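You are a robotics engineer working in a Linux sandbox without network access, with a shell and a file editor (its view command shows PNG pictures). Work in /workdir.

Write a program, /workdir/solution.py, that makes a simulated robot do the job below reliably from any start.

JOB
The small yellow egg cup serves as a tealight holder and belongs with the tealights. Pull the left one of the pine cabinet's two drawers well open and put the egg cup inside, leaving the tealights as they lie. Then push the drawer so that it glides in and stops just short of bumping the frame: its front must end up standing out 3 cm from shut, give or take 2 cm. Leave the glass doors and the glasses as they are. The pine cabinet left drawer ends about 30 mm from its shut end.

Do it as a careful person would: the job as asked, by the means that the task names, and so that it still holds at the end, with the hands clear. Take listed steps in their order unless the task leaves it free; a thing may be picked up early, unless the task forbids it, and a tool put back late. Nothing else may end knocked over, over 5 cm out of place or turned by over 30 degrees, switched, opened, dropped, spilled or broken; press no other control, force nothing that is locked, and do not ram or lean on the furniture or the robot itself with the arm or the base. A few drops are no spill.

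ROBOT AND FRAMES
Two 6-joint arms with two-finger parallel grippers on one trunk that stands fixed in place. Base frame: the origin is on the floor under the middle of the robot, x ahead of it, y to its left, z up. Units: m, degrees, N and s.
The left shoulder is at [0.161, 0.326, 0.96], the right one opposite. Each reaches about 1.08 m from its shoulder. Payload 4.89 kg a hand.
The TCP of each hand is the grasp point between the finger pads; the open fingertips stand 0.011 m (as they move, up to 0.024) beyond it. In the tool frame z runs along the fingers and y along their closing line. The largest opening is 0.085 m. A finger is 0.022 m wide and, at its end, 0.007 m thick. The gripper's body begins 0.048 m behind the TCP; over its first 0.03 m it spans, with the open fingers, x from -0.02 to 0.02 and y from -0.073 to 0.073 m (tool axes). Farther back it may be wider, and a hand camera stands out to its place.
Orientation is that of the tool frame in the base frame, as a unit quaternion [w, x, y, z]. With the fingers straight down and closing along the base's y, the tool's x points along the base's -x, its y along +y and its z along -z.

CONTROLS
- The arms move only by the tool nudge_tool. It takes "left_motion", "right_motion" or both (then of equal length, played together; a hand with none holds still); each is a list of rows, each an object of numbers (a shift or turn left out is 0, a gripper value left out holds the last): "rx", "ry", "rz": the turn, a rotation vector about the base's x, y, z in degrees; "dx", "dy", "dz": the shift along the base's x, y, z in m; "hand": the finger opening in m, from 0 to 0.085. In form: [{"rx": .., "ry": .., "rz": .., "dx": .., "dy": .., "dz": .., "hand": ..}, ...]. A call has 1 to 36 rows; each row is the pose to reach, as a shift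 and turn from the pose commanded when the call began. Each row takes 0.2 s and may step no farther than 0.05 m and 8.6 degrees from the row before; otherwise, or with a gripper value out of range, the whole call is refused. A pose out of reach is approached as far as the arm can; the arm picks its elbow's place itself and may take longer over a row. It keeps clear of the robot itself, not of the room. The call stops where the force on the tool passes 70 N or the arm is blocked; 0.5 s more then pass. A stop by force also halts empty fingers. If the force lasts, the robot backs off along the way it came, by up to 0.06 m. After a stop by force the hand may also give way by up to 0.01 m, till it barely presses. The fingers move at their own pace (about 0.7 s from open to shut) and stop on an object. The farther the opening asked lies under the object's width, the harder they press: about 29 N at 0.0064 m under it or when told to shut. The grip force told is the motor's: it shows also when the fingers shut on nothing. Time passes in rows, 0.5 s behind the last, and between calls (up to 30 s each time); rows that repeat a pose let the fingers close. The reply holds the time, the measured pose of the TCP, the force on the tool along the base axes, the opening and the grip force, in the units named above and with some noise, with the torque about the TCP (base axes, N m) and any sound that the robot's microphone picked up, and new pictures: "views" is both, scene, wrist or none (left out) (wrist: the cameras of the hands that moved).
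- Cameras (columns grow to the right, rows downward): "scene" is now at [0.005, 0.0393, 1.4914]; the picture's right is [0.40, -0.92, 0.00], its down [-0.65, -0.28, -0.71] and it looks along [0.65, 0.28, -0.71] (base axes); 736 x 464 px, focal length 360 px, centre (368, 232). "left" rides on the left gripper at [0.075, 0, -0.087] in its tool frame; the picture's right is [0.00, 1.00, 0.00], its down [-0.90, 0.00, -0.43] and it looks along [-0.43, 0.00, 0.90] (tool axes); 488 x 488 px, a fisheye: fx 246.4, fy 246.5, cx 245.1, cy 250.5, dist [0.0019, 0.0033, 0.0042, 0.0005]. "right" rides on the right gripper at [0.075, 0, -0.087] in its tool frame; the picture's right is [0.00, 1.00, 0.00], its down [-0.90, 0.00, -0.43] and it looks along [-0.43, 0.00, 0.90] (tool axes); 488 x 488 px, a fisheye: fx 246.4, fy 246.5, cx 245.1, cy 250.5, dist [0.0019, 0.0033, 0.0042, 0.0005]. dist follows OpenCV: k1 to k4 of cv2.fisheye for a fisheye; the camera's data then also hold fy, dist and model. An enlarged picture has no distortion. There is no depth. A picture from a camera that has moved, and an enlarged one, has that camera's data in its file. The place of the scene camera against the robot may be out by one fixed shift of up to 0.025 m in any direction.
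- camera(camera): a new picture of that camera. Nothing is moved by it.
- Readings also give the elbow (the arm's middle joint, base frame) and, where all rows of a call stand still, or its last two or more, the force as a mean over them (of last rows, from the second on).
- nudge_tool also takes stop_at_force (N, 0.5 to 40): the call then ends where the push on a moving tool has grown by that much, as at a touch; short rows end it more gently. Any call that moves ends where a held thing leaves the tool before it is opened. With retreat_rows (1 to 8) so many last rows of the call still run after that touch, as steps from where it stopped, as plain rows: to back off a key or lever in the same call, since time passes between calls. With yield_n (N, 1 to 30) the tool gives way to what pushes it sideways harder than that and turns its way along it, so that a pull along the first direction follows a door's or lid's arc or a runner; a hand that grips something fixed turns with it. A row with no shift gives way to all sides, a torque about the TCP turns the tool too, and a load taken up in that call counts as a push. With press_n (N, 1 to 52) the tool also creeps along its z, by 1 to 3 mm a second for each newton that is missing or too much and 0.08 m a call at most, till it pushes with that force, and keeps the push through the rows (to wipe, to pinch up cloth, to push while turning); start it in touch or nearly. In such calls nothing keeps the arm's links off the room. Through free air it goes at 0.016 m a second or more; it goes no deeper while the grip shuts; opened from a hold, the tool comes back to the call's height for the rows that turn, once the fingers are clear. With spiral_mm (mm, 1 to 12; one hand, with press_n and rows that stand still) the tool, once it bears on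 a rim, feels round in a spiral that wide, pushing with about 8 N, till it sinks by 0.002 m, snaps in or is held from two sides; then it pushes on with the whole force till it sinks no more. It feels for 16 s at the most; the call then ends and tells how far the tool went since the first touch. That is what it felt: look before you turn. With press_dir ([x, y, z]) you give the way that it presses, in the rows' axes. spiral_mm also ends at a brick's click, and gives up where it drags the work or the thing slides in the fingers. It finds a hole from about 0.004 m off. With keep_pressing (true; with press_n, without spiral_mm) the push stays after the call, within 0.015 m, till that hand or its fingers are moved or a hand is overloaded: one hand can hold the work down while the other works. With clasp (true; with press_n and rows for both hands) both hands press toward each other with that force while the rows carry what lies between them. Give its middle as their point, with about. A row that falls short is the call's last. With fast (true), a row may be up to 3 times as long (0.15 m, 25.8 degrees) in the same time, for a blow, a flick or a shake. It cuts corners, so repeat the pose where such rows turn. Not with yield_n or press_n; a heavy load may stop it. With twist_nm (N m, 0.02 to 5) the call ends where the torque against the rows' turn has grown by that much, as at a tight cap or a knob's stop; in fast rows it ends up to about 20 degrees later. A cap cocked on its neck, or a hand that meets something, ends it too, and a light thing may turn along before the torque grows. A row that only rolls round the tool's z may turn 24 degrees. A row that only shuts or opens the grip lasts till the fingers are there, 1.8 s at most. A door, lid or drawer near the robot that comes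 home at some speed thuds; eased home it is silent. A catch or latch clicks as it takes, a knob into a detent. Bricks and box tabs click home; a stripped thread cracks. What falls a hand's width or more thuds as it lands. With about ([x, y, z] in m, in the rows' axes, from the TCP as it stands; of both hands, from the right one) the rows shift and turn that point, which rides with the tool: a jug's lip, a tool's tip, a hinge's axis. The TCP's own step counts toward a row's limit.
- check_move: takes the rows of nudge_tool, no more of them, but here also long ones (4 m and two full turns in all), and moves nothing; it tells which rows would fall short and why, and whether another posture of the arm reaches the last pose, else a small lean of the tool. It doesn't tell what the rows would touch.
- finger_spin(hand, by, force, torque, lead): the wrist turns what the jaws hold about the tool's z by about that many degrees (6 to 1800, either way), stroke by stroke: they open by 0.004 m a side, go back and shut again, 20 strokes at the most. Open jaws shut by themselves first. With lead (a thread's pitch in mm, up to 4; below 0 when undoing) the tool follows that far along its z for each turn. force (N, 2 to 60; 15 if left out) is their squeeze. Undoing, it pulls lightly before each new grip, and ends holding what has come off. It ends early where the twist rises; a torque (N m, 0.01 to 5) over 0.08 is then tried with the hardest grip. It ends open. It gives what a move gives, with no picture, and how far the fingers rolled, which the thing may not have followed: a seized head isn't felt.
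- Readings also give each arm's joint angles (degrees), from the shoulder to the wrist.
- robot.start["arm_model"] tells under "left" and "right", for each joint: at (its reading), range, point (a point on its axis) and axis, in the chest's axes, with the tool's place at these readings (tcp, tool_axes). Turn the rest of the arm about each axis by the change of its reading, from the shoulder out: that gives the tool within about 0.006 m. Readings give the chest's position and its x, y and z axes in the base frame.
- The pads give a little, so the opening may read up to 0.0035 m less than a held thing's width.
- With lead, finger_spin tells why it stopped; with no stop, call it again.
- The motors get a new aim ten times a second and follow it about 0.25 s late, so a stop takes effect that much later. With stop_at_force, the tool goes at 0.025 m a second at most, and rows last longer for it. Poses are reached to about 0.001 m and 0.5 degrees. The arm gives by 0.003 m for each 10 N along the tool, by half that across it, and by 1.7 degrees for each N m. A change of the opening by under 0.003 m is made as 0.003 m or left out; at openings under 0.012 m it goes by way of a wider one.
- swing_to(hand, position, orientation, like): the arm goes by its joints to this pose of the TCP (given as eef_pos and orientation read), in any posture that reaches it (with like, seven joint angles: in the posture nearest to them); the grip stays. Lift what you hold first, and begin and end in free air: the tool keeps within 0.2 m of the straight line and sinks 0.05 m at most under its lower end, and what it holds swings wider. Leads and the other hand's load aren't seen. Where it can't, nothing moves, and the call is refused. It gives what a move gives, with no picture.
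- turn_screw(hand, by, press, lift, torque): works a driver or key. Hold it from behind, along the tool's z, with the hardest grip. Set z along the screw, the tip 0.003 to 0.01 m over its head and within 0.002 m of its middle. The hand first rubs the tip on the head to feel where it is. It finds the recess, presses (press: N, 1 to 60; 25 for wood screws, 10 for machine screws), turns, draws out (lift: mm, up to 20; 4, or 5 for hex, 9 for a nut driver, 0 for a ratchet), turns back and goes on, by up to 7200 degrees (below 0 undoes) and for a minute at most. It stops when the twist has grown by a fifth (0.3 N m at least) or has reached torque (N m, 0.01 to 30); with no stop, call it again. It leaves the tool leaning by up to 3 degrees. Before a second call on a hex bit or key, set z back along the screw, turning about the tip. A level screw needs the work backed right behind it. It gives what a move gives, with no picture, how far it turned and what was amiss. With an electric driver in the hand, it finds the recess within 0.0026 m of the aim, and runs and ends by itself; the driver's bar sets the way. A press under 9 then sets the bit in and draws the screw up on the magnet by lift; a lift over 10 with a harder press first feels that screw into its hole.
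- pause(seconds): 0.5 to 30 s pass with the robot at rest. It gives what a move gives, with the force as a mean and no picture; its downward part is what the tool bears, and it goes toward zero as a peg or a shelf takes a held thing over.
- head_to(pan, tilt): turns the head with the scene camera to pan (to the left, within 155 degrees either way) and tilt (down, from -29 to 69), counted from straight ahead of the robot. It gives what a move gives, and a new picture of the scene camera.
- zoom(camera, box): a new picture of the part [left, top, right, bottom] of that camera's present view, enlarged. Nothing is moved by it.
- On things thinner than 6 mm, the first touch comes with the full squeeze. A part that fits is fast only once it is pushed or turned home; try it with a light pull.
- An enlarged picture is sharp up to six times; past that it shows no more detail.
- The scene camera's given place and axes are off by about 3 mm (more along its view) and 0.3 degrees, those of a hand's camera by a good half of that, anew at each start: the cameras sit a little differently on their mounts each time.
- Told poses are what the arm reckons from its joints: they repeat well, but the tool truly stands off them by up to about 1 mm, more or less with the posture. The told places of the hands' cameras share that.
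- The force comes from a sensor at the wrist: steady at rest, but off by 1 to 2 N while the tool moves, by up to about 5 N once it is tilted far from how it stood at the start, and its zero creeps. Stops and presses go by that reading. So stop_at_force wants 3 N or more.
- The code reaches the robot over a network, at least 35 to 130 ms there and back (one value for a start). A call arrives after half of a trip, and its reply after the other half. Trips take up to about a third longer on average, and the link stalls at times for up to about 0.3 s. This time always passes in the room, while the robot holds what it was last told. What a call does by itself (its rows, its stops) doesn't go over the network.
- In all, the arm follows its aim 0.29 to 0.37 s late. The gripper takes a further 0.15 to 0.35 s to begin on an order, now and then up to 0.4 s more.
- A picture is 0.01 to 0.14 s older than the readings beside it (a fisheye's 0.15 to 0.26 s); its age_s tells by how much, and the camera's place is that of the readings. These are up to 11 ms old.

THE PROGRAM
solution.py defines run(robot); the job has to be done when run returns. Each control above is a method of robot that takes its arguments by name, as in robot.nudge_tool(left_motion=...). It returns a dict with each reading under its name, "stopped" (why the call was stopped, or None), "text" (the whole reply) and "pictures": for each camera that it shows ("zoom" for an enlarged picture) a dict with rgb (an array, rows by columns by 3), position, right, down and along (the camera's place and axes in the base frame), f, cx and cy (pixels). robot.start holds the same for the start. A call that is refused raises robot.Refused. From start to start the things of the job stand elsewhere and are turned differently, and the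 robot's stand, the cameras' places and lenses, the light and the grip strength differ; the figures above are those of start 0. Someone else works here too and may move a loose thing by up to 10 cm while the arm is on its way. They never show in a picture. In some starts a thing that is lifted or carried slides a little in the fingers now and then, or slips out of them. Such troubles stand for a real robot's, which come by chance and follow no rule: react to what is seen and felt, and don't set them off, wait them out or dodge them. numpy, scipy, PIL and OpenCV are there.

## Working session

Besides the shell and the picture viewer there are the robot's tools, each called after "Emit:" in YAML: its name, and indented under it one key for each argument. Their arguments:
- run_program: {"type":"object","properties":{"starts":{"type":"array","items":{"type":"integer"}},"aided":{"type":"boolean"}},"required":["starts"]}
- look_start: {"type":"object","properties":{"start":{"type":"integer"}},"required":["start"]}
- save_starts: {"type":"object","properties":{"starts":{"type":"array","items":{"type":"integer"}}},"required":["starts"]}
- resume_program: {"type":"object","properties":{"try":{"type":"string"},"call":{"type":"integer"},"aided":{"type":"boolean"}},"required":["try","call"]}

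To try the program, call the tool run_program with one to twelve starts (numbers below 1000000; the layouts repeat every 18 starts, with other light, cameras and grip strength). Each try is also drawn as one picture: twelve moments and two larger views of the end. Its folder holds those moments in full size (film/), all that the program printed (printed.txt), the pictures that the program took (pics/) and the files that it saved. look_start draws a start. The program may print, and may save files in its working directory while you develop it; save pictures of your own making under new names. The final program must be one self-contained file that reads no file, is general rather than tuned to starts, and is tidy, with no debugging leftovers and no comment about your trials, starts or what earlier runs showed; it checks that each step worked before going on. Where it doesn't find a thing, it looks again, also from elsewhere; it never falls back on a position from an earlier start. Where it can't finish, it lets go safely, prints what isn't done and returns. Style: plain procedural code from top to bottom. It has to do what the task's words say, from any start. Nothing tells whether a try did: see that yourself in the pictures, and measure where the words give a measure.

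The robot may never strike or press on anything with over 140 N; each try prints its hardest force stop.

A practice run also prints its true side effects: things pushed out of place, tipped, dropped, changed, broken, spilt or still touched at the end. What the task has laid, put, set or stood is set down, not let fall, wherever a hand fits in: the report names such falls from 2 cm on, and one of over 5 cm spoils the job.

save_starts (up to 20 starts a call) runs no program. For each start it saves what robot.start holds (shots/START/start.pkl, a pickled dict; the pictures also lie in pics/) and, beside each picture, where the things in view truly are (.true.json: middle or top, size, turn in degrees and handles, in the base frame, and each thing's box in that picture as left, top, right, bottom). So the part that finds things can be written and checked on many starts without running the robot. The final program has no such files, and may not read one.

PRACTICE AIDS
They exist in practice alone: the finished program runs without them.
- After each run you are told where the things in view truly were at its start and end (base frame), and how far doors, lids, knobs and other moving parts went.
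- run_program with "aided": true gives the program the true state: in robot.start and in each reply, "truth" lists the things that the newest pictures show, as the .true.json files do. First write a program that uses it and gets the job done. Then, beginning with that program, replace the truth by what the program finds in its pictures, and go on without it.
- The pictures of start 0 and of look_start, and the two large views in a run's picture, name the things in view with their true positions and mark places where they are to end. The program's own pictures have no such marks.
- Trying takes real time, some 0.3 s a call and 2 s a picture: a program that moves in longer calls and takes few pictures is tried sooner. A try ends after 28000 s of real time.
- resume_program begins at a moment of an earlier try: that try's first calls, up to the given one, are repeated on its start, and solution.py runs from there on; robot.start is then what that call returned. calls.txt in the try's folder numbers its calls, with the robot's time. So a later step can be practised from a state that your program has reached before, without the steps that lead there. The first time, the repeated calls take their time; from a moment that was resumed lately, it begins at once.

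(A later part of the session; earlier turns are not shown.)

```bash
cd /workdir; cat dev/main.py
```

```text
"""Put the yellow egg cup into the pine cabinet's left drawer and leave the drawer 3 cm out.

Places are in the cabinet's frame unless said otherwise: its origin is on the floor under the
middle of the left drawer's shut front, x runs into the cabinet, y to the left and z up.
Its pose (x, y, yaw in the base frame) is found in the pictures. Units: m and degrees.
"""
import cv2
import numpy as np
from scipy.spatial.transform import Rotation, Slerp

# The arms. The right one is the mirror image of the left one.
UP = np.array([0.0, 0.0, 1.0])
SHOULDER = np.array([0.06, 0.42, 0.96])
UPPER_ARM, FOREARM, WRIST_ASIDE, WRIST_OUT, TOOL = 0.425, 0.392, 0.134, 0.1, 0.242
JOINT_LOW = np.array([-165, -90, 18, -60, 12, -171])
JOINT_HIGH = np.array([165, 107, 158, 265, 165, 171])
JOINT_WEIGHT = np.array([1, 1, 0.8, 0.5, 0.5, 0.2])
FOLDED = np.array([40.0, -30, 75, 45, 90, 0])
MIRROR = {'left': np.array([1.0, 1, 1]), 'right': np.array([1.0, -1, 1])}
OTHER = {'left': 'right', 'right': 'left'}
CAMERA = np.array([0.075, 0, -0.087])
WIDE = 0.085

# The job's things.
KNOB, KNOB_WIDTH = np.array([-0.022, 0, 0.868]), 0.028
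SHELF_Z, DRAWER_Z = 0.96, 0.817
CUP_FOOT, CUP_RIM, CUP_HEIGHT = 0.020, 0.023, 0.042
TEALIGHT_RADIUS, TEALIGHT_HEIGHT = 0.019, 0.016
WELL_OPEN, END_OUT = 0.205, 0.03
GRIP_HEIGHT, RELEASE, LIFT = 0.035, 0.062, 0.012

# Obstacles as boxes (low corner, high corner).
CABINET_BOXES = np.array([
    [0.022, -0.6, 0.0, 0.35, 0.2, 0.96],        # carcass up to the bottom shelf
    [0.0, -0.6, 0.0, 0.35, 0.2, 0.787],         # lower doors
    [0.0, -0.6, 0.0, 0.35, -0.2, 2.1],          # right drawer and right glass door
    [-0.03, -0.245, 1.285, 0.0, -0.215, 1.315],  # their knobs
    [-0.03, -0.415, 0.853, 0.0, -0.385, 0.883],
    [0.02, -0.3, 0.96, 0.35, -0.18, 1.2],       # wine glasses
    [0.0, 0.175, 0.95, 0.35, 0.2, 2.1],         # left wall
    [0.035, -0.2, 1.198, 0.35, 0.2, 2.1],       # upper shelves
    [0.33, -2.0, 0.0, 0.5, 0.2, 2.1],           # back wall
    [-0.4, 0.176, 0.948, 0.0, 0.23, 2.1],       # open glass door
    [-0.3, 0.23, 0.0, 0.35, 0.9, 2.1]])         # fridge
DRAWER_BOXES = np.array([
    [0.0, -0.199, 0.787, 0.018, 0.199, 0.949],  # front
    [0.0, -0.17, 0.787, 0.3, 0.17, 0.817],      # floor and walls
    [0.0, -0.17, 0.787, 0.3, -0.155, 0.922],
    [0.0, 0.155, 0.787, 0.3, 0.17, 0.922],
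    [0.0, -0.17, 0.787, 0.033, 0.17, 0.922],
    [-0.029, -0.014, 0.854, 0.0, 0.014, 0.882]])  # knob
ROBOT_BOXES = np.array([                        # base frame
    [-0.12, -0.59, 0.0, 0.19, 0.59, 0.8],       # plate, mast and head
    [-0.1, -0.03, 0.8, -0.04, 0.03, 1.45],
    [-0.13, -0.09, 1.4, 0.04, 0.09, 1.6],
    [-2, -2, 0, -0.38, 2, 3],                   # the unseen room behind and beside the robot
    [-2, 0.73, 0, 0.1, 2, 3],
    [-2, -2, 0, 0.1, -0.73, 3]])
LEAST_GAP, GOOD_GAP = 0.008, 0.03

# Lines of the cabinet's front: its outline, with the way out of the wood, and its dark seams.
OUTLINE = [((0, 0.201, 0.12), (0, 0.201, 0.76)), ((0, -0.599, 0.12), (0, -0.599, 1.2)),
           ((0, 0.16, 0.068), (0, -0.56, 0.068))]
OUTWARD = np.array([(0, 1, 0), (0, -1, 0), (-0.5, 0, -0.8)])
SEAMS = [((0, -0.2, 0.3), (0, -0.2, 0.94)), ((0, 0.18, 0.7875), (0, -0.58, 0.7875))]


class Unfinished(Exception):
    """A step can't be done; the message says which."""


# ---------------------------------------------------------------- geometry

def dot(a, b):
    return (a * b).sum(-1, keepdims=True)


def grid(*values):
    """All combinations of the values, one in each row."""
    return np.stack(np.meshgrid(*values, indexing='ij'), -1).reshape(-1, len(values)).astype(float)


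def turn(axis, degrees):
    angles = np.asarray(degrees, float)
    return Rotation.from_euler(axis, angles.reshape(-1, 1), degrees=True).as_matrix().reshape(angles.shape + (3, 3))


def tool_axes(yaw, dip, roll=0.0):
    """The axes (columns) of a tool that heads to yaw and dips down; at roll 0 its camera is on top."""
    return turn('z', yaw) @ turn('y', 90.0 + dip) @ turn('z', 180.0 + roll)


def to_cabinet(cabinet, points):
    return (np.asarray(points) - cabinet * [1, 1, 0]) @ turn('z', cabinet[2])


def to_base(cabinet, points):
    """With several cabinet poses, the points are placed once for each."""
    origin = cabinet * [1, 1, 0]
    return np.asarray(points) @ turn('z', -cabinet[..., 2]) + (origin[:, None] if cabinet.ndim > 1 else origin)


def line_points(lines, gap):
    return np.concatenate([np.linspace(a, b, int(np.linalg.norm(np.subtract(a, b)) / gap) + 1) for a, b in lines])


def circle(radius, z, count=24):
    angles = np.linspace(0, 2 * np.pi, count, endpoint=False)
    return np.stack([radius * np.cos(angles), radius * np.sin(angles), np.full(count, z)], 1)


# ---------------------------------------------------------------- the arms and what they may meet

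def arm_links(side, q):
    """TCP, tool axes and link places in the base frame at the joint angles q."""
    a1, a2, a3, a4, a5, a6 = np.moveaxis(np.radians(q)[..., None], -2, 0)
    ahead = np.concatenate([np.cos(a1), -np.sin(a1), 0 * a1], -1)
    aside = np.cross(UP, ahead)
    elbow = SHOULDER + UPPER_ARM * (np.sin(a2) * ahead + np.cos(a2) * UP)
    wrist = elbow + FOREARM * (np.sin(a2 + a3) * ahead + np.cos(a2 + a3) * UP)
    link = np.cos(a2 + a3 - a4) * ahead - np.sin(a2 + a3 - a4) * UP
    centre = wrist - WRIST_ASIDE * aside + WRIST_OUT * link
    z = np.sin(a5) * np.cross(aside, link) - np.cos(a5) * aside
    x = np.sin(a6) * np.cross(z, link) - np.cos(a6) * link
    x, z, *places = (v * MIRROR[side] for v in (x, z, SHOULDER + 0 * z, elbow, wrist, centre, aside, link))
    return places[3] + TOOL * z, np.stack([x, np.cross(z, x), z], -1), places


def joints_for(job, side, tcp, axes):
    """Joint angles for tool poses, with the elbow up and the wrist unflipped; NaN out of reach."""
    axes = turn('z', job['cabinet'][2]) @ axes
    x, z = axes[..., 0] * MIRROR[side], axes[..., 2] * MIRROR[side]
    centre = to_base(job['cabinet'], tcp) * MIRROR[side] - TOOL * z - SHOULDER
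    cx, cy = centre[..., :1], centre[..., 1:2]
    with np.errstate(invalid='ignore', divide='ignore'):
        a1 = -np.arctan2(cy, cx) - np.arcsin(WRIST_ASIDE / np.hypot(cx, cy))
        ahead = np.concatenate([np.cos(a1), -np.sin(a1), 0 * a1], -1)
        aside = np.cross(UP, ahead)
        link = np.cross(z, aside)
        link /= np.sqrt(dot(link, link))
        far, high = dot(centre - WRIST_OUT * link, ahead), dot(centre - WRIST_OUT * link, UP)
        a3 = np.arccos((far ** 2 + high ** 2 - UPPER_ARM ** 2 - FOREARM ** 2) / (2 * UPPER_ARM * FOREARM))
        a2 = np.arctan2(far, high) - np.arctan2(FOREARM * np.sin(a3), UPPER_ARM + FOREARM * np.cos(a3))
        a4 = a2 + a3 + np.arctan2(dot(link, UP), dot(link, ahead))
        a5 = np.arccos(-dot(z, aside))
        a6 = np.arctan2(dot(np.cross(z, link), x), -dot(link, x))
    q = np.degrees(np.concatenate([a1, a2, a3, a4, a5, a6], -1))
    q[..., 3] = (q[..., 3] + 75) % 360 - 75
    return q


def fingertip(opening):
    """How far the fingertips stand beyond the TCP."""
    return 0.011 + 0.013 * np.sqrt(1 - min(1.0, opening / WIDE) ** 2)


def hand_balls(opening):
    """Balls (x, y, z, radius in the tool frame) that cover the hand and its camera."""
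    half, tip = opening / 2, fingertip(opening)
    balls = [(0, 0, z, 0.041) for z in (-0.095, -0.12, -0.15, -0.18)]
    balls += [(0, 0, z, 0.045) for z in (-0.21, -0.235, -0.255)]
    balls += [(0.08, 0, -0.098, 0.024), (0.058, 0, -0.115, 0.015)]
    for s in (-1, 1):
        balls += [(0, s * 0.018, -0.068, 0.024), (0, s * 0.05, -0.075, 0.02),
                  (0, s * (0.031 + 0.55 * half), tip - 0.062, 0.02), (0, s * (half + 0.013), tip - 0.045, 0.017),
                  (0, s * (half + 0.005), tip - 0.025, 0.012)]
        balls += [(x, s * (half + 0.004), tip - 0.005, 0.006) for x in (-0.006, 0.006)]
    return np.array(balls)


def arm_balls(side, q, opening):
    """Balls that cover an arm: centres, radii and parts (0 upper arm, 1 forearm, 2 wrist, 3 hand)."""
    tcp, axes, (shoulder, elbow, wrist, centre, aside, link) = arm_links(side, q)
    tubes = [(shoulder - 0.1 * UP, shoulder + 0.02 * UP, 2, 0.062, 0),
             (shoulder - 0.1 * aside, shoulder - 0.155 * aside, 2, 0.062, 0),
             (shoulder - 0.138 * aside, elbow - 0.138 * aside, 9, 0.054, 0),
             (elbow - 0.155 * aside, elbow - 0.01 * aside, 4, 0.062, 1),
             (elbow - 0.007 * aside, wrist - 0.007 * aside, 11, 0.044, 1),
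             (wrist + 0.012 * aside, wrist - 0.13 * aside, 5, 0.045, 2),
             (centre - 0.115 * link, centre - 0.03 * link, 4, 0.045, 2)]
    hand = hand_balls(opening)
    centres = [np.linspace(a, b, count, axis=-2) for a, b, count, _, _ in tubes]
    centres.append(tcp[..., None, :] + hand[:, :3] @ np.swapaxes(axes, -1, -2))
    radii, parts = np.array([tube[3:] for tube in tubes for _ in range(tube[2])] + [(r, 3) for r in hand[:, 3]]).T
    return np.concatenate(centres, -2), radii, parts


def box_gap(points, boxes):
    """Distance from each point to the nearest box, below zero inside one."""
    beyond = np.maximum(boxes[:, :3] - points[..., None, :], points[..., None, :] - boxes[:, 3:])
    return (np.linalg.norm(np.maximum(beyond, 0), axis=-1) + np.minimum(beyond.max(-1), 0)).min(-1)


def ball_gap(centres, radii, centres2, radii2):
    """Least distance between two sets of balls."""
    flipped = np.swapaxes(centres2, -1, -2)
    square = dot(centres, centres) + (flipped ** 2).sum(-2, keepdims=True) - 2 * centres @ flipped
    return (np.sqrt(np.maximum(square, 0)) - radii[:, None] - radii2).min((-1, -2))


def joints(job, side):
    return np.delete(job['now'][side + '_joint angles'], 2)


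def clearance(job, side, q, opening, out=None, working=False, other=None):
    """Least gap between the arm and anything else at the joint angles q; -1 out of range.

    out is how far the drawer stands out and other is the other arm's posture, if not as now.
    A working hand is meant to have its fingertips at a surface or at the knob.
    """
    out = np.broadcast_to(job['out'] if out is None else out, q.shape[:-1]).ravel()
    flat = q.reshape(-1, 6)
    gaps = np.full(len(flat), -1.0)
    other_arm = arm_balls(OTHER[side], joints(job, OTHER[side]) if other is None else other, WIDE)[:2]
    drawer = DRAWER_BOXES[:-1] if working else DRAWER_BOXES
    in_range = np.flatnonzero(((flat >= JOINT_LOW) & (flat <= JOINT_HIGH)).all(-1))
    for start in range(0, len(in_range), 300):
        rows = in_range[start:start + 300]
        p, r, part = arm_balls(side, flat[rows], opening)
        c = to_cabinet(job['cabinet'], p)
        room = np.minimum(box_gap(c, CABINET_BOXES), box_gap(c + out[rows, None, None] * [1, 0, 0], drawer)) - r
        gaps[rows] = np.min([
            (room + 0.02 * (working & (r < 0.013))).min(-1),
            (box_gap(p[:, 4:], ROBOT_BOXES) - r[4:]).min(-1),
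            ball_gap(p, r, *other_arm) - 0.008,
            ball_gap(p[:, part == 0], r[part == 0], p[:, part >= 2], r[part >= 2]) - 0.005,
            ball_gap(p[:, part == 1], r[part == 1], p[:, part == 3], r[part == 3]) + 0.005], 0)
    return gaps.reshape(q.shape[:-1])


def way_gaps(job, side, tcps, axes, opening, **options):
    """The gap at each pose (columns) along each of several ways (rows), and the joint angles."""
    q = joints_for(job, side, tcps, axes)
    gaps = clearance(job, side, q, opening, **options)
    gaps[:, 1:][np.abs(np.diff(q, axis=1)).max(-1) > 60] = -1
    return gaps, q


def merit(job, side, gaps, q):
    """A wide gap counts most; a posture near the present one settles ties."""
    return np.minimum(gaps, GOOD_GAP) - 1e-5 * np.nan_to_num(np.abs(q - joints(job, side)).sum(-1))


def route(job, side, goal, opening):
    """A clear joint path to the goal, grown as random trees from both ends and then shortened."""
    ends = np.clip([joints(job, side), goal], JOINT_LOW, JOINT_HIGH)
    end_gaps = clearance(job, side, ends, opening)

    def distance(a, b):
        return np.linalg.norm((a - b) * JOINT_WEIGHT, axis=-1)

    def line(a, b):
        return np.linspace(a, b, int(distance(a, b) / 1.5) + 2)

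    def clear_run(a, b):
        q = line(a, b)
        needed = np.minimum(GOOD_GAP, (end_gaps - 0.002 + 0.0005 * distance(q[:, None], ends)).min(-1))
        clear = clearance(job, side, q, opening) >= needed
        return q[:max(1, np.cumprod(clear).sum())], clear.all()

    random = np.random.default_rng(0)
    trees = [[[ends[0]]], [[ends[1]]]]
    halves, joined = [[ends[0]], [ends[1]]], clear_run(*ends)[1]
    for count in range(1500):
        if joined:
            break
        aim = np.clip(random.uniform(ends.min(0) - 50, ends.max(0) + 50), JOINT_LOW, JOINT_HIGH)
        for k in (count % 2, 1 - count % 2):
            branch = trees[k][distance(np.array([b[-1] for b in trees[k]]), aim).argmin()]
            run, joined = clear_run(branch[-1], aim)
            aim = run[-1] if joined else run[int(0.7 * (len(run) - 1))]
            halves[k] = branch + [aim]
            trees[k].append(halves[k])
    if not joined:
        return None
    corners = halves[0] + halves[1][::-1]
    path = np.concatenate([line(a, b) for a, b in zip(corners, corners[1:])])
    for _ in range(60):
        i, j = np.sort(random.integers(len(path), size=2))
        run, clear = clear_run(path[i], path[j])
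        if clear and len(run) <= j - i + 1:
            path = np.concatenate([path[:i], run, path[j + 1:]])
    return path


# ---------------------------------------------------------------- moving

def base_pose(job, side):
    w, x, y, z = job['now'][side + '_orientation']
    return np.array(job['now'][side + '_eef_pos']), Rotation.from_quat([x, y, z, w]).as_matrix()


def hand_pose(job, side):
    tcp, axes = base_pose(job, side)
    return to_cabinet(job['cabinet'], tcp), turn('z', -job['cabinet'][2]) @ axes


def follow(job, side, tcps, axes, step, **options):
    """Lead the tool along base-frame poses, easing in and out. True if it got to the end unhindered."""
    turns = Rotation.from_matrix(axes)
    lengths = np.maximum(np.linalg.norm(np.diff(tcps, axis=0), axis=1) / step,
                         np.degrees((turns[1:] * turns[:-1].inv()).magnitude()) / 7)
    marks = np.concatenate([[0], np.cumsum(lengths + 1e-6)])
    calls = int(marks[-1] / 22) + 1
    for call in range(calls):
        t = np.linspace(0, 1, int(1.5 * marks[-1] / calls) + 3)[1:]
        at = np.minimum(marks[-1], marks[-1] * (call + t * t * (3 - 2 * t)) / calls)
        tcp, now_axes = base_pose(job, side)
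        shifts = np.stack([np.interp(at, marks, column) for column in tcps.T], 1) - tcp
        rolls = (Slerp(marks, turns)(at) * Rotation.from_matrix(now_axes).inv()).as_rotvec(degrees=True)
        rows = [dict(zip(('dx', 'dy', 'dz', 'rx', 'ry', 'rz'), row)) for row in np.hstack([shifts, rolls]).tolist()]
        job['now'] = job['robot'].nudge_tool(**{side + '_motion': rows}, **options)
< truncated lines 314-424 >
...S)))
        cabinet = poses[score.argmax()]
    return cabinet


def yellow_patches(pic):
    """The convex outlines of the yellow patches in a picture."""
    red, green, blue = np.moveaxis(blur(pic['rgb'], 0.8), -1, 0)
    mask = (green > 0.7 * red) & (green < 1.25 * red) & (blue < 0.5 * green - 2) & (green > 15)
    mask = cv2.morphologyEx(mask.astype(np.uint8), cv2.MORPH_OPEN, np.ones((3, 3)))
    mask = cv2.morphologyEx(mask, cv2.MORPH_CLOSE, np.ones((7, 7)))
    contours = cv2.findContours(mask, cv2.RETR_EXTERNAL, cv2.CHAIN_APPROX_SIMPLE)[0]
    return [cv2.convexHull(c.astype(np.float32)) for c in contours if cv2.contourArea(c) > 60]


def middle(outline):
    moments = cv2.moments(outline)
    return np.array([moments['m10'], moments['m01']]) / moments['m00']


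def cup_on(job, pic, feet):
    """Of the places feet, the one where a standing cup best covers a yellow patch, and the overlap."""
    shape = np.concatenate([circle(CUP_FOOT, 0), circle(CUP_RIM, CUP_HEIGHT)])
    centres = project(pic, to_base(job['cabinet'], feet + CUP_HEIGHT / 2 * UP))
    best = (None, 0.0)
    for patch in yellow_patches(pic):
        aim = middle(patch)
        for _ in range(3):
            foot = feet[np.linalg.norm(centres - aim, axis=1).argmin()]
            outline = cv2.convexHull(project(pic, to_base(job['cabinet'], foot + shape)).astype(np.float32))
            aim = project(pic, to_base(job['cabinet'], foot + CUP_HEIGHT / 2 * UP)) + middle(patch) - middle(outline)
        shared = cv2.intersectConvexConvex(patch, outline)[0]
        overlap = shared / (cv2.contourArea(patch) + cv2.contourArea(outline) - shared)
        if overlap > best[1]:
            best = (foot, overlap)
    return best


def cup_on_shelf(job, pic):
    return cup_on(job, pic, grid(np.arange(0.025, 0.33, 0.001), np.arange(-0.2, 0.17, 0.001), [SHELF_Z]))


def cup_in_drawer(job, pic):
    return cup_on(job, pic, grid(np.arange(0.04, 0.29, 0.001) - job['out'], np.arange(-0.14, 0.14, 0.001), [DRAWER_Z]))


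def find_tealights(job, pic):
    """The middles of the tealights' tops: rings of their size across which the colour changes."""
    xs, ys = np.arange(0.03, 0.28, 0.002) - job['out'], np.arange(-0.15, 0.15, 0.002)
    places = grid(xs, ys, [DRAWER_Z + TEALIGHT_HEIGHT])
    light = np.log(blur(pic['rgb'], 0.6) + 10)
    inner, outer = (sample(pic, light, to_base(job['cabinet'], places[:, None] + circle(TEALIGHT_RADIUS + d, 0)))
                    for d in (-0.004, 0.004))
    score = np.percentile(np.linalg.norm(inner - outer, axis=-1), 35, axis=-1)
    found = []
    while score.max() > 0.12:
        found.append(places[score.argmax()])
        log('tealight', found[-1] + [job['out'], 0, 0], score.max())
        score[np.linalg.norm(places - found[-1], axis=1) < 1.8 * TEALIGHT_RADIUS] = 0
    return np.array(found).reshape(-1, 3)


def look_at(job, side, target, dips, yaw=0):
    """A picture of the target from a clear place, taken over the fingertips of the open hand."""
    yaws, dip, distance = grid(np.arange(-40, 51, 10), dips, [0.22, 0.26, 0.3]).T
    axes = tool_axes(yaws, dip)
    tcps = target - distance[:, None] * tool_axes(yaws, dip + 15)[..., 2] - axes @ CAMERA
    q = joints_for(job, side, tcps, axes)
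    gaps = clearance(job, side, q, WIDE)
    best = (merit(job, side, gaps, q) - 1e-4 * np.abs(yaws - yaw) + 0.02 * distance).argmax()
    log('look', yaws[best], dip[best], distance[best], gaps[best], q[best])
    if gaps[best] < LEAST_GAP:
        raise Unfinished('there is no clear place to look from')
    travel(job, side, q[best])
    grip(job, side, WIDE)
    return picture(job, side)


def find_cabinet(job):
    pics = dict(job['robot'].start['pictures'])
    for pan in (None, 0, 35, -35):
        if pan is not None:
            job['now'] = job['robot'].head_to(pan=pan, tilt=45)
            pics[pan] = job['now']['pictures']['scene']
        cabinet, edges = rough_cabinet(pics.values())
        if edges > 2:
            job['views'] = [pics['left'], pics['right']]
            job['cabinet'] = fine_cabinet(job['views'], cabinet)
            log('cabinet', job['cabinet'], edges)
            return
    raise Unfinished('the cabinet is not in view')


# ---------------------------------------------------------------- the drawer

def front_approaches():
    """Tool axes for work at the drawer's front, closing along it, and their slants from its normal."""
    slant, swing, roll = grid(np.arange(20, 71, 10), np.arange(-30, 106, 15), [0, 180]).T
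    return turn('x', swing) @ tool_axes(0, slant, roll), slant + 0.1 * np.abs(swing) + 0.15 * roll


def plan_pull(job, goal):
    """The hand, its axes and the opening for the next stroke; where room is short, two strokes share the way."""
    axes, awkward = front_approaches()
    outs = np.linspace(job['out'], goal, 11)
    tcps = KNOB - outs[:, None] * [1, 0, 0] - 0.011 * axes[:, None, :, 2]
    options = dict(out=outs, working=True, other=FOLDED)
    plans = []
    for side in ('left', 'right'):
        gaps, q = way_gaps(job, side, tcps - 0.05 * axes[:, None, :, 2], axes[:, None], 0.05, **options)
        gaps = np.minimum(gaps, way_gaps(job, side, tcps, axes[:, None], 0.05, **options)[0])
        first = np.minimum.accumulate(gaps, axis=1)
        second = np.minimum.accumulate(gaps[:, ::-1], axis=1)[:, ::-1].max(0)
        both = np.minimum(first, second)
        score = merit(job, side, both, q[:, :1]) + 0.2 * first - 1e-4 * awkward[:, None]
        score[:, :-1] -= 0.008
        score[:, :2] = -2
        way, end = np.unravel_index(score.argmax(), score.shape)
        plans.append((score.max(), side, axes[way], outs[end], both[way, end]))
    _, side, axes, out, gap = max(plans, key=lambda plan: plan[0])
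    log('pull', side, axes[:, 2], axes[:, 0], out, gap)
    if gap < LEAST_GAP:
        raise Unfinished("no hand can reach the drawer's knob")
    return side, axes, out


def pull_drawer(job, goal):
    for _ in range(5):
        side, axes, out = plan_pull(job, goal)
        along = axes[:, 2]
        hold = KNOB - [job['out'], 0, 0] - 0.011 * along
        take_turn(job, side, 0.05)
        travel(job, side, joints_for(job, side, hold - 0.05 * along, axes))
        if job['out'] == 0:
            job['views'].append(picture(job, side))
            job['cabinet'] = fine_cabinet(job['views'], job['cabinet'])
            log('cabinet', job['cabinet'])
            move(job, side, hold - 0.05 * along, axes)
        if move(job, side, hold, axes, step=0.01, stop_at_force=10) and abs(grip(job, side, 0.0) - KNOB_WIDTH) < 0.005:
            start = hand_pose(job, side)[0]
            move(job, side, start - [out - job['out'], 0, 0], stop_at_force=25)
            job['out'] += start[0] - hand_pose(job, side)[0][0]
        grip(job, side, 0.05)
        move(job, side, hand_pose(job, side)[0] - 0.05 * along)
        picture(job, side)
        log('out', job['out'])
        if job['out'] > goal - 0.01:
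            return
    raise Unfinished('the drawer does not come out')


def plan_push(job):
    """The hand, its axes and the TCP's place with the shut fingertips at the shut drawer's front."""
    axes, awkward = front_approaches()
    way, y = grid(np.arange(len(axes)), [-0.13, -0.08, 0.08]).T
    axes, awkward = axes[way.astype(int)], awkward[way.astype(int)] + 50 * np.abs(y)
    tcps = np.stack([-0.011 * np.abs(axes[:, 0, 0]), y, np.full_like(y, 0.9)], 1) - fingertip(0) * axes[..., 2]
    outs = np.linspace(job['out'], END_OUT, 6)
    ways = tcps[:, None] - np.append(job['out'] + 0.03, outs)[:, None] * [1, 0, 0]
    plans = []
    for side in ('left', 'right'):
        gaps, q = way_gaps(job, side, ways, axes[:, None], 0.0, out=np.append(job['out'], outs), working=True, other=FOLDED)
        score = merit(job, side, gaps.min(1), q[:, 0]) - 1e-4 * awkward
        plans.append((score.max(), side, axes[score.argmax()], tcps[score.argmax()], gaps[score.argmax()].min()))
    _, side, axes, tcp, gap = max(plans, key=lambda plan: plan[0])
    log('push', side, axes[:, 2], tcp, gap)
    if gap < LEAST_GAP:
        raise Unfinished("no hand can reach the drawer's front")
    return side, axes, tcp


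def push_drawer(job):
    side, axes, tcp = plan_push(job)
    take_turn(job, side, 0.0)
    travel(job, side, joints_for(job, side, tcp - [job['out'] + 0.03, 0, 0], axes))
    move(job, side, tcp - [job['out'] + 0.003, 0, 0], axes)
    move(job, side, tcp - [END_OUT, 0, 0], axes)
    job['out'] = tcp[0] - hand_pose(job, side)[0][0]
    move(job, side, tcp - [job['out'] + 0.12, 0, 0], axes)
    picture(job, side)
    travel(job, side, FOLDED)
    picture(job, 'scene')


# ---------------------------------------------------------------- the egg cup

def drawer_spots(job, tealights):
    """Places on the drawer's floor, hand yaws and dips, and the room that cup and fingers have there."""
    x, y, yaw, dip = grid(np.arange(0.06 - job['out'], -0.019, 0.01), np.arange(-0.11, 0.111, 0.01),
                          np.arange(-45, 46, 15), np.arange(55, 76, 5)).T
    feet, axes = np.stack([x, y, np.full_like(x, DRAWER_Z)], 1), tool_axes(yaw, dip)
    room = np.full(len(feet), GOOD_GAP)
    for aside, ahead, radius in ((0, 0, CUP_RIM), (-0.036, 0.012, 0.012), (0.036, 0.012, 0.012)):
        places = feet + axes @ [0, aside, ahead]
        for tealight in tealights:
            room = np.minimum(room, np.linalg.norm((places - tealight)[:, :2], axis=1) - radius - TEALIGHT_RADIUS)
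    keep = room > LEAST_GAP
    return feet[keep], yaw[keep], dip[keep], room[keep]


def shelf_spots():
    """Places at the shelf's front, from where the cup can be taken steeply from above."""
    y, yaw, dip = grid([-0.04, -0.02, 0], np.arange(-30, 46, 10), np.arange(20, 56, 5)).T
    return np.stack([np.full_like(y, 0.06), y, np.full_like(y, SHELF_Z)], 1), yaw, dip, np.full_like(y, GOOD_GAP)


def back_off(axes):
    """The shift that takes an open hand clear of the cup and stays low under the upper shelf."""
    heading = np.cross(UP, axes[..., 1])
    return 0.02 * UP - 0.07 * heading


def plan_carry(job, side, cup, spots):
    """The best way to take the cup and set it on one of the spots without tilting it; None if there is none."""
    feet, yaws, dips, room = spots
    yaw, dip = grid(np.arange(-40, 51, 5), np.unique(dips)).T
    axes = tool_axes(yaw, dip)
    hold = cup + GRIP_HEIGHT * UP
    gaps, q = way_gaps(job, side, np.linspace(hold + back_off(axes), hold, 3, axis=1), axes[:, None], WIDE, working=True)
    gaps = gaps.min(1)
    taking = merit(job, side, gaps, q[:, 0])
    setting = np.minimum(room, clearance(job, side, joints_for(job, side, feet + GRIP_HEIGHT * UP, tool_axes(yaws, dips)),
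                                         RELEASE, working=True))
    pairs = np.array([(a, b) for d in np.unique(dips)
                      for a in np.argsort(-taking + (dip != d))[:8] for b in np.argsort(-setting + (dips != d))[:12]
                      if dip[a] == dips[b]]).reshape(-1, 2)
    if len(pairs) == 0:
        return None
    a, b = pairs.T
    lifted, low = hold + LIFT * UP, feet[b] + GRIP_HEIGHT * UP
    above = low * [1, 1, 0] + lifted * UP
    ways = np.concatenate([np.linspace(lifted, above, 5, axis=1), np.linspace(above, low, 4, axis=1)], 1)
    way_yaws = np.concatenate([np.linspace(yaw[a], yaws[b], 5, axis=1), np.tile(yaws[b, None], 4)], 1)
    carrying = way_gaps(job, side, ways, tool_axes(way_yaws, dips[b, None]), RELEASE, working=True)[0].min(1)
    gap = np.min([gaps[a], setting[b], carrying], 0)
    best = (gap + 0.2 * (taking[a] + setting[b]) - 2e-5 * np.abs(yaw[a] - yaws[b])).argmax()
    a, b = pairs[best]
    log('carry', yaw[a], dip[a], feet[b], yaws[b], 'gaps', gaps[a], setting[b], room[b], carrying[best])
    return dict(axes=axes[a], foot=feet[b], end_axes=tool_axes(yaws[b], dips[b]), gap=gap[best])


def find_cup(job, side):
    for yaw, y in ((0, 0), (30, 0.08), (-30, -0.08)):
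        cup, overlap = cup_on_shelf(job, look_at(job, side, [0.14, y, SHELF_Z], [25, 35, 45], yaw))
        log('cup', cup, overlap)
        if overlap > 0.6:
            return cup
    raise Unfinished('the egg cup is not to be seen on the shelf')


def holds_cup(job, side):
    return 1.7 * CUP_FOOT < job['now'][side + '_grip_width'] < 2.3 * CUP_RIM


def take_cup(job, side, cup, axes):
    """Close on the cup, looking on the way whether it still stands there."""
    travel(job, side, joints_for(job, side, cup + GRIP_HEIGHT * UP + back_off(axes), axes))
    grip(job, side, WIDE)
    for share in (0.5, 0.0):
        seen, overlap = cup_on_shelf(job, picture(job, side))
        log('cup', seen, overlap)
        if overlap < 0.6 or np.linalg.norm(seen - cup) > 0.012:
            return False
        if not move(job, side, seen + GRIP_HEIGHT * UP + share * back_off(axes), axes, step=0.01):
            return False
    picture(job, side)
    grip(job, side, 0.03)
    return holds_cup(job, side)


def carry_cup(job, side, plan):
    """Lift the cup a little, bring it over its place and lower it till it is felt to stand."""
    lifted = hand_pose(job, side)[0] + LIFT * UP
    low = plan['foot'] + GRIP_HEIGHT * UP
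    legs = [(lifted, None), (low * [1, 1, 0] + lifted * UP, plan['end_axes']), (low + LIFT * UP, plan['end_axes'])]
    for tcp, axes in legs:
        if not move(job, side, tcp, axes) or not holds_cup(job, side):
            return False
        picture(job, side)
    move(job, side, low - 0.004 * UP, step=0.0015, stop_at_force=4)
    picture(job, side)
    return True


def let_go(job, side):
    tcp, axes = hand_pose(job, side)
    if tcp[0] > 0:
        grip(job, side, WIDE)
        move(job, side, tcp + back_off(axes))
    else:
        grip(job, side, RELEASE)
        move(job, side, [tcp[0], tcp[1], SHELF_Z + GRIP_HEIGHT + LIFT])


def stow_cup(job):
    side = 'left'
    take_turn(job, side, 0.05)
    inside = [0.11 - job['out'], -0.01, DRAWER_Z]
    tealights = find_tealights(job, look_at(job, side, inside, [55, 60, 65]))
    for _ in range(6):
        cup = find_cup(job, side)
        plan = plan_carry(job, side, cup, drawer_spots(job, tealights))
        if plan is None or plan['gap'] < 0.012:
            plan = plan_carry(job, side, cup, shelf_spots())
        if plan is None or plan['gap'] < LEAST_GAP:
            raise Unfinished('the egg cup is out of reach')
        carried = take_cup(job, side, cup, plan['axes']) and carry_cup(job, side, plan)
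        let_go(job, side)
        if carried and plan['foot'][2] == DRAWER_Z:
            log('placed', *cup_in_drawer(job, look_at(job, side, inside, [55, 60, 65])))
            return
    raise Unfinished('the egg cup is not in the drawer')


def run(robot):
    job = {'robot': robot, 'now': robot.start, 'out': 0.0}
    try:
        find_cabinet(job)
        pull_drawer(job, WELL_OPEN)
        stow_cup(job)
        push_drawer(job)
    except (Unfinished, robot.Refused) as trouble:
        print('Not done:', trouble)
```

```bash
cd /workdir; cat dev/devtail.py; cat dev/common.py; cat runs/007_start1/log.txt; ls runs/007_start1/pics
```

```text
# ================= dev wrapper =================
_lines = []
def _fmt(v):
    if isinstance(v, np.ndarray): return '[' + ' '.join(f'{x:.4g}' for x in np.round(v.ravel(), 4)) + ']'
    if isinstance(v, float): return f'{v:.4g}'
    return str(v)
def log(*a):
    _lines.append(' '.join(_fmt(v) for v in a))

class _Spy:
    def __init__(self, robot):
        self._r = robot; self.start = robot.start; self.Refused = robot.Refused; self.n = 0; self.data = []
        self.data.append((0, 'start', {}, {k: v for k, v in robot.start.items() if k != 'pictures'}))
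    def __getattr__(self, name):
        def call(**kw):
            self.n += 1
            try:
                r = getattr(self._r, name)(**kw)
            except self.Refused as e:
                _lines.append(f'  #{self.n} {name} REFUSED {e}'); raise
            self.data.append((self.n, name, {k: v for k, v in kw.items() if 'motion' not in k}, {k: v for k, v in r.items() if k != 'pictures'}))
            if name == 'nudge_tool':
                s = 'left' if 'left_motion' in kw else 'right'
                extra = [l for l in r['text'].split('\n') if not any(l.startswith(k) for k in ('left_', 'right_', 'time_s', 'chest', 'head pan', 'left joints allow', 'right joints allow', 'truth'))]
                _lines.append(f"  #{self.n} t{r['time_s']} {s[0]} n{len(kw[s + '_motion'])} {r[s + '_eef_pos']} F{r[s + '_wrist_force']} w{r[s + '_grip_width']} {r['stopped'] or ''} {' | '.join(extra)[:300]}")
            else:
                _lines.append(f'  #{self.n} {name} {kw}')
            return r
        return call

_run = run
def run(robot):
    import pickle, traceback
    spy = _Spy(robot)
    try:
        _run(spy)
    except Exception:
        _lines.append(traceback.format_exc()); print('CRASH', traceback.format_exc()[-600:])
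    open('log.txt', 'w').write('\n'.join(_lines) + '\n')
    pickle.dump(spy.data, open('data.pkl', 'wb'))
import pickle, json, numpy as np, cv2
from PIL import Image
def load(i):
    s=pickle.load(open(f'/workdir/shots/{i}/start.pkl','rb'))
    th={}
    for c in ['scene','left','right']:
        for t in json.load(open(f'/workdir/shots/{i}/pics/000_{c}.true.json'))['things']:
            th.setdefault(t['name'],t)
    d=th['pine cabinet left drawer']
    yaw=np.arctan2(-d['axis'][1],-d['axis'][0])
    h=np.array(d['handles'][0])
    o=h[:2]+0.022*np.array([np.cos(yaw),np.sin(yaw)])
    return s,th,np.array([o[0],o[1],yaw])
def to_base(pose,P):
    c,s=np.cos(pose[2]),np.sin(pose[2]); P=np.asarray(P,float)
    return np.stack([pose[0]+c*P[...,0]-s*P[...,1],pose[1]+s*P[...,0]+c*P[...,1],P[...,2]],-1)
def to_cab(pose,P):
    c,s=np.cos(pose[2]),np.sin(pose[2]); P=np.asarray(P,float)
    x=P[...,0]-pose[0]; y=P[...,1]-pose[1]
    return np.stack([c*x+s*y,-s*x+c*y,P[...,2]],-1)
def project(pic,P):
    d=np.asarray(P,float)-np.asarray(pic['position'])
    x=d@np.asarray(pic['right']); y=d@np.asarray(pic['down']); z=d@np.asarray(pic['along'])
    if pic.get('model')=='fisheye':
        r=np.hypot(x,y)+1e-12; t=np.arctan2(r,z); k=pic['dist']
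        td=t*(1+k[0]*t**2+k[1]*t**4+k[2]*t**6+k[3]*t**8)
        return np.stack([pic['cx']+pic['f']*td*x/r,pic['cy']+pic['fy']*td*y/r],-1)
    z=np.maximum(z,1e-6)
    return np.stack([pic['cx']+pic['f']*x/z,pic['cy']+pic['f']*y/z],-1)
def ray(pic,uv):
    uv=np.asarray(uv,float)
    x=(uv[...,0]-pic['cx'])/pic['f']; y=(uv[...,1]-pic['cy'])/pic.get('fy',pic['f'])
    if pic.get('model')=='fisheye':
        td=np.hypot(x,y)+1e-12; t=td.copy(); k=pic['dist']
        for _ in range(8): t=td/(1+k[0]*t**2+k[1]*t**4+k[2]*t**6+k[3]*t**8)
        v=np.stack([np.sin(t)*x/td,np.sin(t)*y/td,np.cos(t)],-1)
    else:
        v=np.stack([x,y,np.ones_like(x)],-1); v/=np.linalg.norm(v,axis=-1,keepdims=True)
    return v@np.array([pic['right'],pic['down'],pic['along']])
def loadpic(path):
    p=json.load(open(path[:-4]+'.json')); p['rgb']=np.array(Image.open(path).convert('RGB'))
    for k in ['position','right','down','along']: p[k]=np.array(p[k])
    return p
def warp(pic,P):
    uv=project(pic,P).astype(np.float32)
    return cv2.remap(pic['rgb'],uv[...,0],uv[...,1],cv2.INTER_CUBIC)
cabinet [0.7411 -0.0501 -44.81] 4.746
pull left [0.9397 0 -0.342] [0.342 0 0.9397] 0.205 0.02877
  #1 t5.2 r n12 [0.1001, -0.2116, 1.3631] F[0.7, -0.3, -0.4] w0.0851  
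  #2 t6.9 l n2 [0.5088, 0.2362, 1.2173] F[-0.1, 0.2, 0.2] w0.0506  
  #3 t11.5 l n18 [0.6688, 0.083, 1.0554] F[-1.4, 0.9, 0.0] w0.0506  
  #4 t15.8 l n18 [0.6848, 0.0061, 0.8884] F[-2.2, 2.1, 0.4] w0.0506  
  #5 camera {'camera': 'left'}
cabinet [0.7411 -0.0501 -44.89]
  #6 t17.3 l n2 [0.6848, 0.0058, 0.8896] F[-2.1, 2.4, 0.4] w0.0506  
  #7 t20.4 l n9 [0.7179, -0.0272, 0.8713] F[-2.3, 2.2, 0.3] w0.0506  
  #8 t22.1 l n2 [0.7193, -0.0254, 0.8715] F[0.5, 7.6, 0.9] w0.0275  
  #9 t31.2 l n17 [0.5751, 0.1184, 0.8714] F[4.5, 5.3, 0.6] w0.0275  
  #10 t33.3 l n2 [0.5751, 0.1185, 0.8715] F[-2.1, 2.2, 0.4] w0.0499  
  #11 t35.0 l n5 [0.5397, 0.1505, 0.8886] F[-2.1, 2.1, -0.2] w0.0499  
  #12 camera {'camera': 'left'}
out 0.2036
look 0 60 0.3 0.03074 [14.56 11.65 112 150.2 75.38 153.1]
  #13 t40.0 l n19 [0.5973, 0.0787, 0.9936] F[-1.5, 0.7, -0.3] w0.0499  
  #14 t41.7 l n2 [0.5974, 0.0787, 0.9937] F[-1.0, 0.2, 0.1] w0.0851  
  #15 camera {'camera': 'left'}
tealight [0.066 -0.052 0.833] 1.7928873
tealight [0.134 0.128 0.833] 1.7114816
tealight [0.066 0.07 0.833] 1.6029074
tealight [0.068 0.008 0.833] 1.2471355
tealight [0.132 0.002 0.833] 1.2388242
tealight [0.13 0.064 0.833] 0.8492706
tealight [0.032 0.138 0.833] 0.7483537
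tealight [0.068 0.138 0.833] 0.664684
tealight [0.032 0.078 0.833] 0.6542156
tealight [0.064 -0.11 0.833] 0.5558389
tealight [0.04 -0.08 0.833] 0.3622964
tealight [0.032 0.016 0.833] 0.3475806
tealight [0.06 0.104 0.833] 0.3316104
tealight [0.042 -0.02 0.833] 0.32922655
tealight [0.038 -0.136 0.833] 0.32698783
tealight [0.274 0.064 0.833] 0.30966336
tealight [0.278 0.146 0.833] 0.30116352
tealight [0.262 0.02 0.833] 0.29078376
tealight [0.102 0.142 0.833] 0.28657553
tealight [0.1 0.044 0.833] 0.25997722
tealight [0.278 -0.076 0.833] 0.23925714
tealight [0.096 0.108 0.833] 0.23906939
tealight [0.072 -0.146 0.833] 0.23731312
tealight [0.276 -0.12 0.833] 0.22887765
tealight [0.278 -0.018 0.833] 0.20650592
tealight [0.222 -0.148 0.833] 0.18908061
tealight [0.234 -0.01 0.833] 0.17543824
tealight [0.264 0.098 0.833] 0.1600457
tealight [0.098 -0.01 0.833] 0.15946348
tealight [0.258 -0.15 0.833] 0.15520383
tealight [0.084 -0.082 0.833] 0.15070778
tealight [0.184 -0.138 0.833] 0.14997914
tealight [0.198 0.004 0.833] 0.14561543
tealight [0.258 -0.046 0.833] 0.14372198
tealight [0.106 -0.128 0.833] 0.1435096
tealight [0.164 0.148 0.833] 0.14264724
tealight [0.238 -0.116 0.833] 0.1334986
tealight [0.226 0.13 0.833] 0.131175
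tealight [0.242 0.05 0.833] 0.1247262
look 0 35 0.3 0.0283 [18.18 27.35 93.15 172.4 68.4 163.9]
  #16 t44.6 l n9 [0.7239, -0.0322, 1.0789] F[-1.8, 1.4, 0.1] w0.0851  
  #17 camera {'camera': 'left'}
cup [0.111 -0.014 0.96] 0.2599
look 40 25 0.3 0.05253 [35.66 38.88 86.75 187.1 117.6 -165.9]
  #18 t50.8 l n26 [0.7329, -0.0506, 1.0592] F[-2.2, 1.7, -0.1] w0.0851  
  #19 t56.7 l n26 [0.732, -0.0648, 1.0497] F[-1.9, 2.2, 0.1] w0.0851  
  #20 t62.6 l n26 [0.7148, -0.0764, 1.0479] F[-1.7, 2.8, -0.2] w0.0851  
  #21 camera {'camera': 'left'}
cup [0.126 -0.005 0.96] 0.854
carry 0 55 [-0.0436 -0.07 0.817] -30 gaps -0.002257 0.01704 0.01704 -0.009964
carry 30 35 [0.06 -0.04 0.96] 30 gaps 0.03726 0.03 0.03 0.0324
  #22 t66.0 l n4 [0.7588, -0.1249, 1.0147] F[-1.9, 1.7, 0.1] w0.0851  
  #23 camera {'camera': 'left'}
cup [0.128 -0.002 0.96] 0.7965
  #24 t68.3 l n7 [0.7972, -0.1327, 1.0051] F[-2.2, 1.8, 0.1] w0.0851  
  #25 camera {'camera': 'left'}
cup [0.133 0.012 0.96] 0.2652
  #26 t70.5 l n7 [0.7295, -0.1147, 1.0251] F[-1.6, 1.6, -0.2] w0.0851  
look 30 35 0.22 0.02979 [34.28 40.87 80.77 175.1 105.8 -168.6]
  #27 camera {'camera': 'left'}
cup [0.125 -0.004 0.96] 0.8929
carry 0 55 [-0.0436 -0.07 0.817] -30 gaps -0.001561 0.01704 0.01704 -0.009119
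carry 30 35 [0.06 -0.04 0.96] 30 gaps 0.03726 0.03 0.03 0.0324
  #28 t73.7 l n3 [0.7591, -0.1227, 1.0153] F[-1.9, 1.6, 0.2] w0.0851  
  #29 camera {'camera': 'left'}
cup [0.127 -0.003 0.96] 0.8458
  #30 t76.0 l n7 [0.7953, -0.1327, 1.0046] F[-2.0, 1.9, 0.0] w0.0851  
  #31 camera {'camera': 'left'}
cup [0.133 0.012 0.96] 0.2795
  #32 t78.2 l n7 [0.7277, -0.1152, 1.0247] F[-1.4, 1.9, 0.0] w0.0851  
look 30 35 0.22 0.02979 [34.28 40.87 80.77 175.1 105.8 -168.6]
  #33 t79.4 l n2 [0.7307, -0.1191, 1.0177] F[-1.9, 1.9, 0.3] w0.0851  
  #34 camera {'camera': 'left'}
cup [0.124 -0.004 0.96] 0.9177
carry 0 55 [-0.0436 -0.07 0.817] -30 gaps -0.0008547 0.01704 0.01704 -0.008267
carry 30 35 [0.06 -0.04 0.96] 30 gaps 0.03727 0.03 0.03 0.0324
  #35 t82.5 l n3 [0.7584, -0.1234, 1.0143] F[-2.1, 1.7, -0.3] w0.0851  
  #36 camera {'camera': 'left'}
cup [0.128 -0.002 0.96] 0.7911
  #37 t85.0 l n8 [0.797, -0.132, 1.0052] F[-1.8, 1.5, 0.1] w0.0851  
  #38 camera {'camera': 'left'}
cup [0.135 0.006 0.96] 0.3932
  #39 t87.2 l n7 [0.7287, -0.1149, 1.0253] F[-1.3, 1.6, -0.5] w0.0851  
look 30 35 0.22 0.02979 [34.28 40.87 80.77 175.1 105.8 -168.6]
  #40 t88.4 l n2 [0.7307, -0.1196, 1.0173] F[-1.8, 1.6, 0.3] w0.0851  
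  #41 camera {'camera': 'left'}
cup [0.125 -0.004 0.96] 0.9097
carry 0 55 [-0.0436 -0.07 0.817] -30 gaps -0.001561 0.01704 0.01704 -0.009119
carry 30 35 [0.06 -0.04 0.96] 30 gaps 0.03726 0.03 0.03 0.0324
  #42 t91.7 l n3 [0.7596, -0.1234, 1.015] F[-1.9, 1.9, 0.2] w0.0851  
  #43 camera {'camera': 'left'}
cup [0.13 0 0.96] 0.7254
  #44 t94.1 l n8 [0.7996, -0.1323, 1.0053] F[-1.8, 1.5, -0.4] w0.0851  
  #45 camera {'camera': 'left'}
cup [0.134 0.002 0.96] 0.4489
  #46 t96.4 l n7 [0.7319, -0.1144, 1.0251] F[-1.4, 1.5, -0.4] w0.0851  
look 30 35 0.22 0.02979 [34.28 40.87 80.77 175.1 105.8 -168.6]
  #47 camera {'camera': 'left'}
cup [0.124 -0.004 0.96] 0.8773
carry 0 55 [-0.0436 -0.07 0.817] -30 gaps -0.0008547 0.01704 0.01704 -0.008267
carry 30 35 [0.06 -0.04 0.96] 30 gaps 0.03727 0.03 0.03 0.0324
  #48 t99.7 l n3 [0.7583, -0.1222, 1.0149] F[-2.1, 2.0, -0.3] w0.0851  
  #49 camera {'camera': 'left'}
cup [0.127 -0.003 0.96] 0.8476
  #50 t101.9 l n7 [0.7949, -0.1332, 1.0046] F[-1.6, 1.8, -0.2] w0.0851  
  #51 camera {'camera': 'left'}
cup [0.134 0.011 0.96] 0.3038
  #52 t104.2 l n7 [0.7273, -0.115, 1.0248] F[-1.4, 1.4, -0.6] w0.0851  
look 30 35 0.22 0.02979 [34.28 40.87 80.77 175.1 105.8 -168.6]
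  #53 t105.4 l n2 [0.7308, -0.1207, 1.0172] F[-1.8, 2.2, -0.3] w0.0851  
  #54 camera {'camera': 'left'}
cup [0.125 -0.004 0.96] 0.9145
carry 0 55 [-0.0436 -0.07 0.817] -30 gaps -0.001561 0.01704 0.01704 -0.009119
carry 30 35 [0.06 -0.04 0.96] 30 gaps 0.03726 0.03 0.03 0.0324
  #55 t108.6 l n3 [0.7598, -0.1227, 1.0147] F[-2.1, 1.8, -0.4] w0.0851  
  #56 camera {'camera': 'left'}
cup [0.128 -0.002 0.96] 0.8231
  #57 t110.9 l n7 [0.7966, -0.1328, 1.0051] F[-1.8, 1.7, -0.4] w0.0851  
  #58 camera {'camera': 'left'}
cup [0.135 0.01 0.96] 0.3216
  #59 t113.1 l n7 [0.7293, -0.1143, 1.025] F[-1.4, 1.5, -0.3] w0.0851  
000_left.json
000_left.png
000_right.json
000_right.png
000_scene.json
000_scene.png
007_left.json
007_left.png
016_left.json
016_left.png
020_left.json
020_left.png
022_left.json
022_left.png
029_left.json
029_left.png
031_left.json
031_left.png
034_left.json
034_left.png
036_left.json
036_left.png
039_left.json
039_left.png
041_left.json
041_left.png
045_left.json
045_left.png
047_left.json
047_left.png
050_left.json
050_left.png
053_left.json
053_left.png
056_left.json
056_left.png
058_left.json
058_left.png
060_left.json
060_left.png
063_left.json
063_left.png
065_left.json
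065_left.png
069_left.json
069_left.png
071_left.json
071_left.png
073_left.json
073_left.png
```

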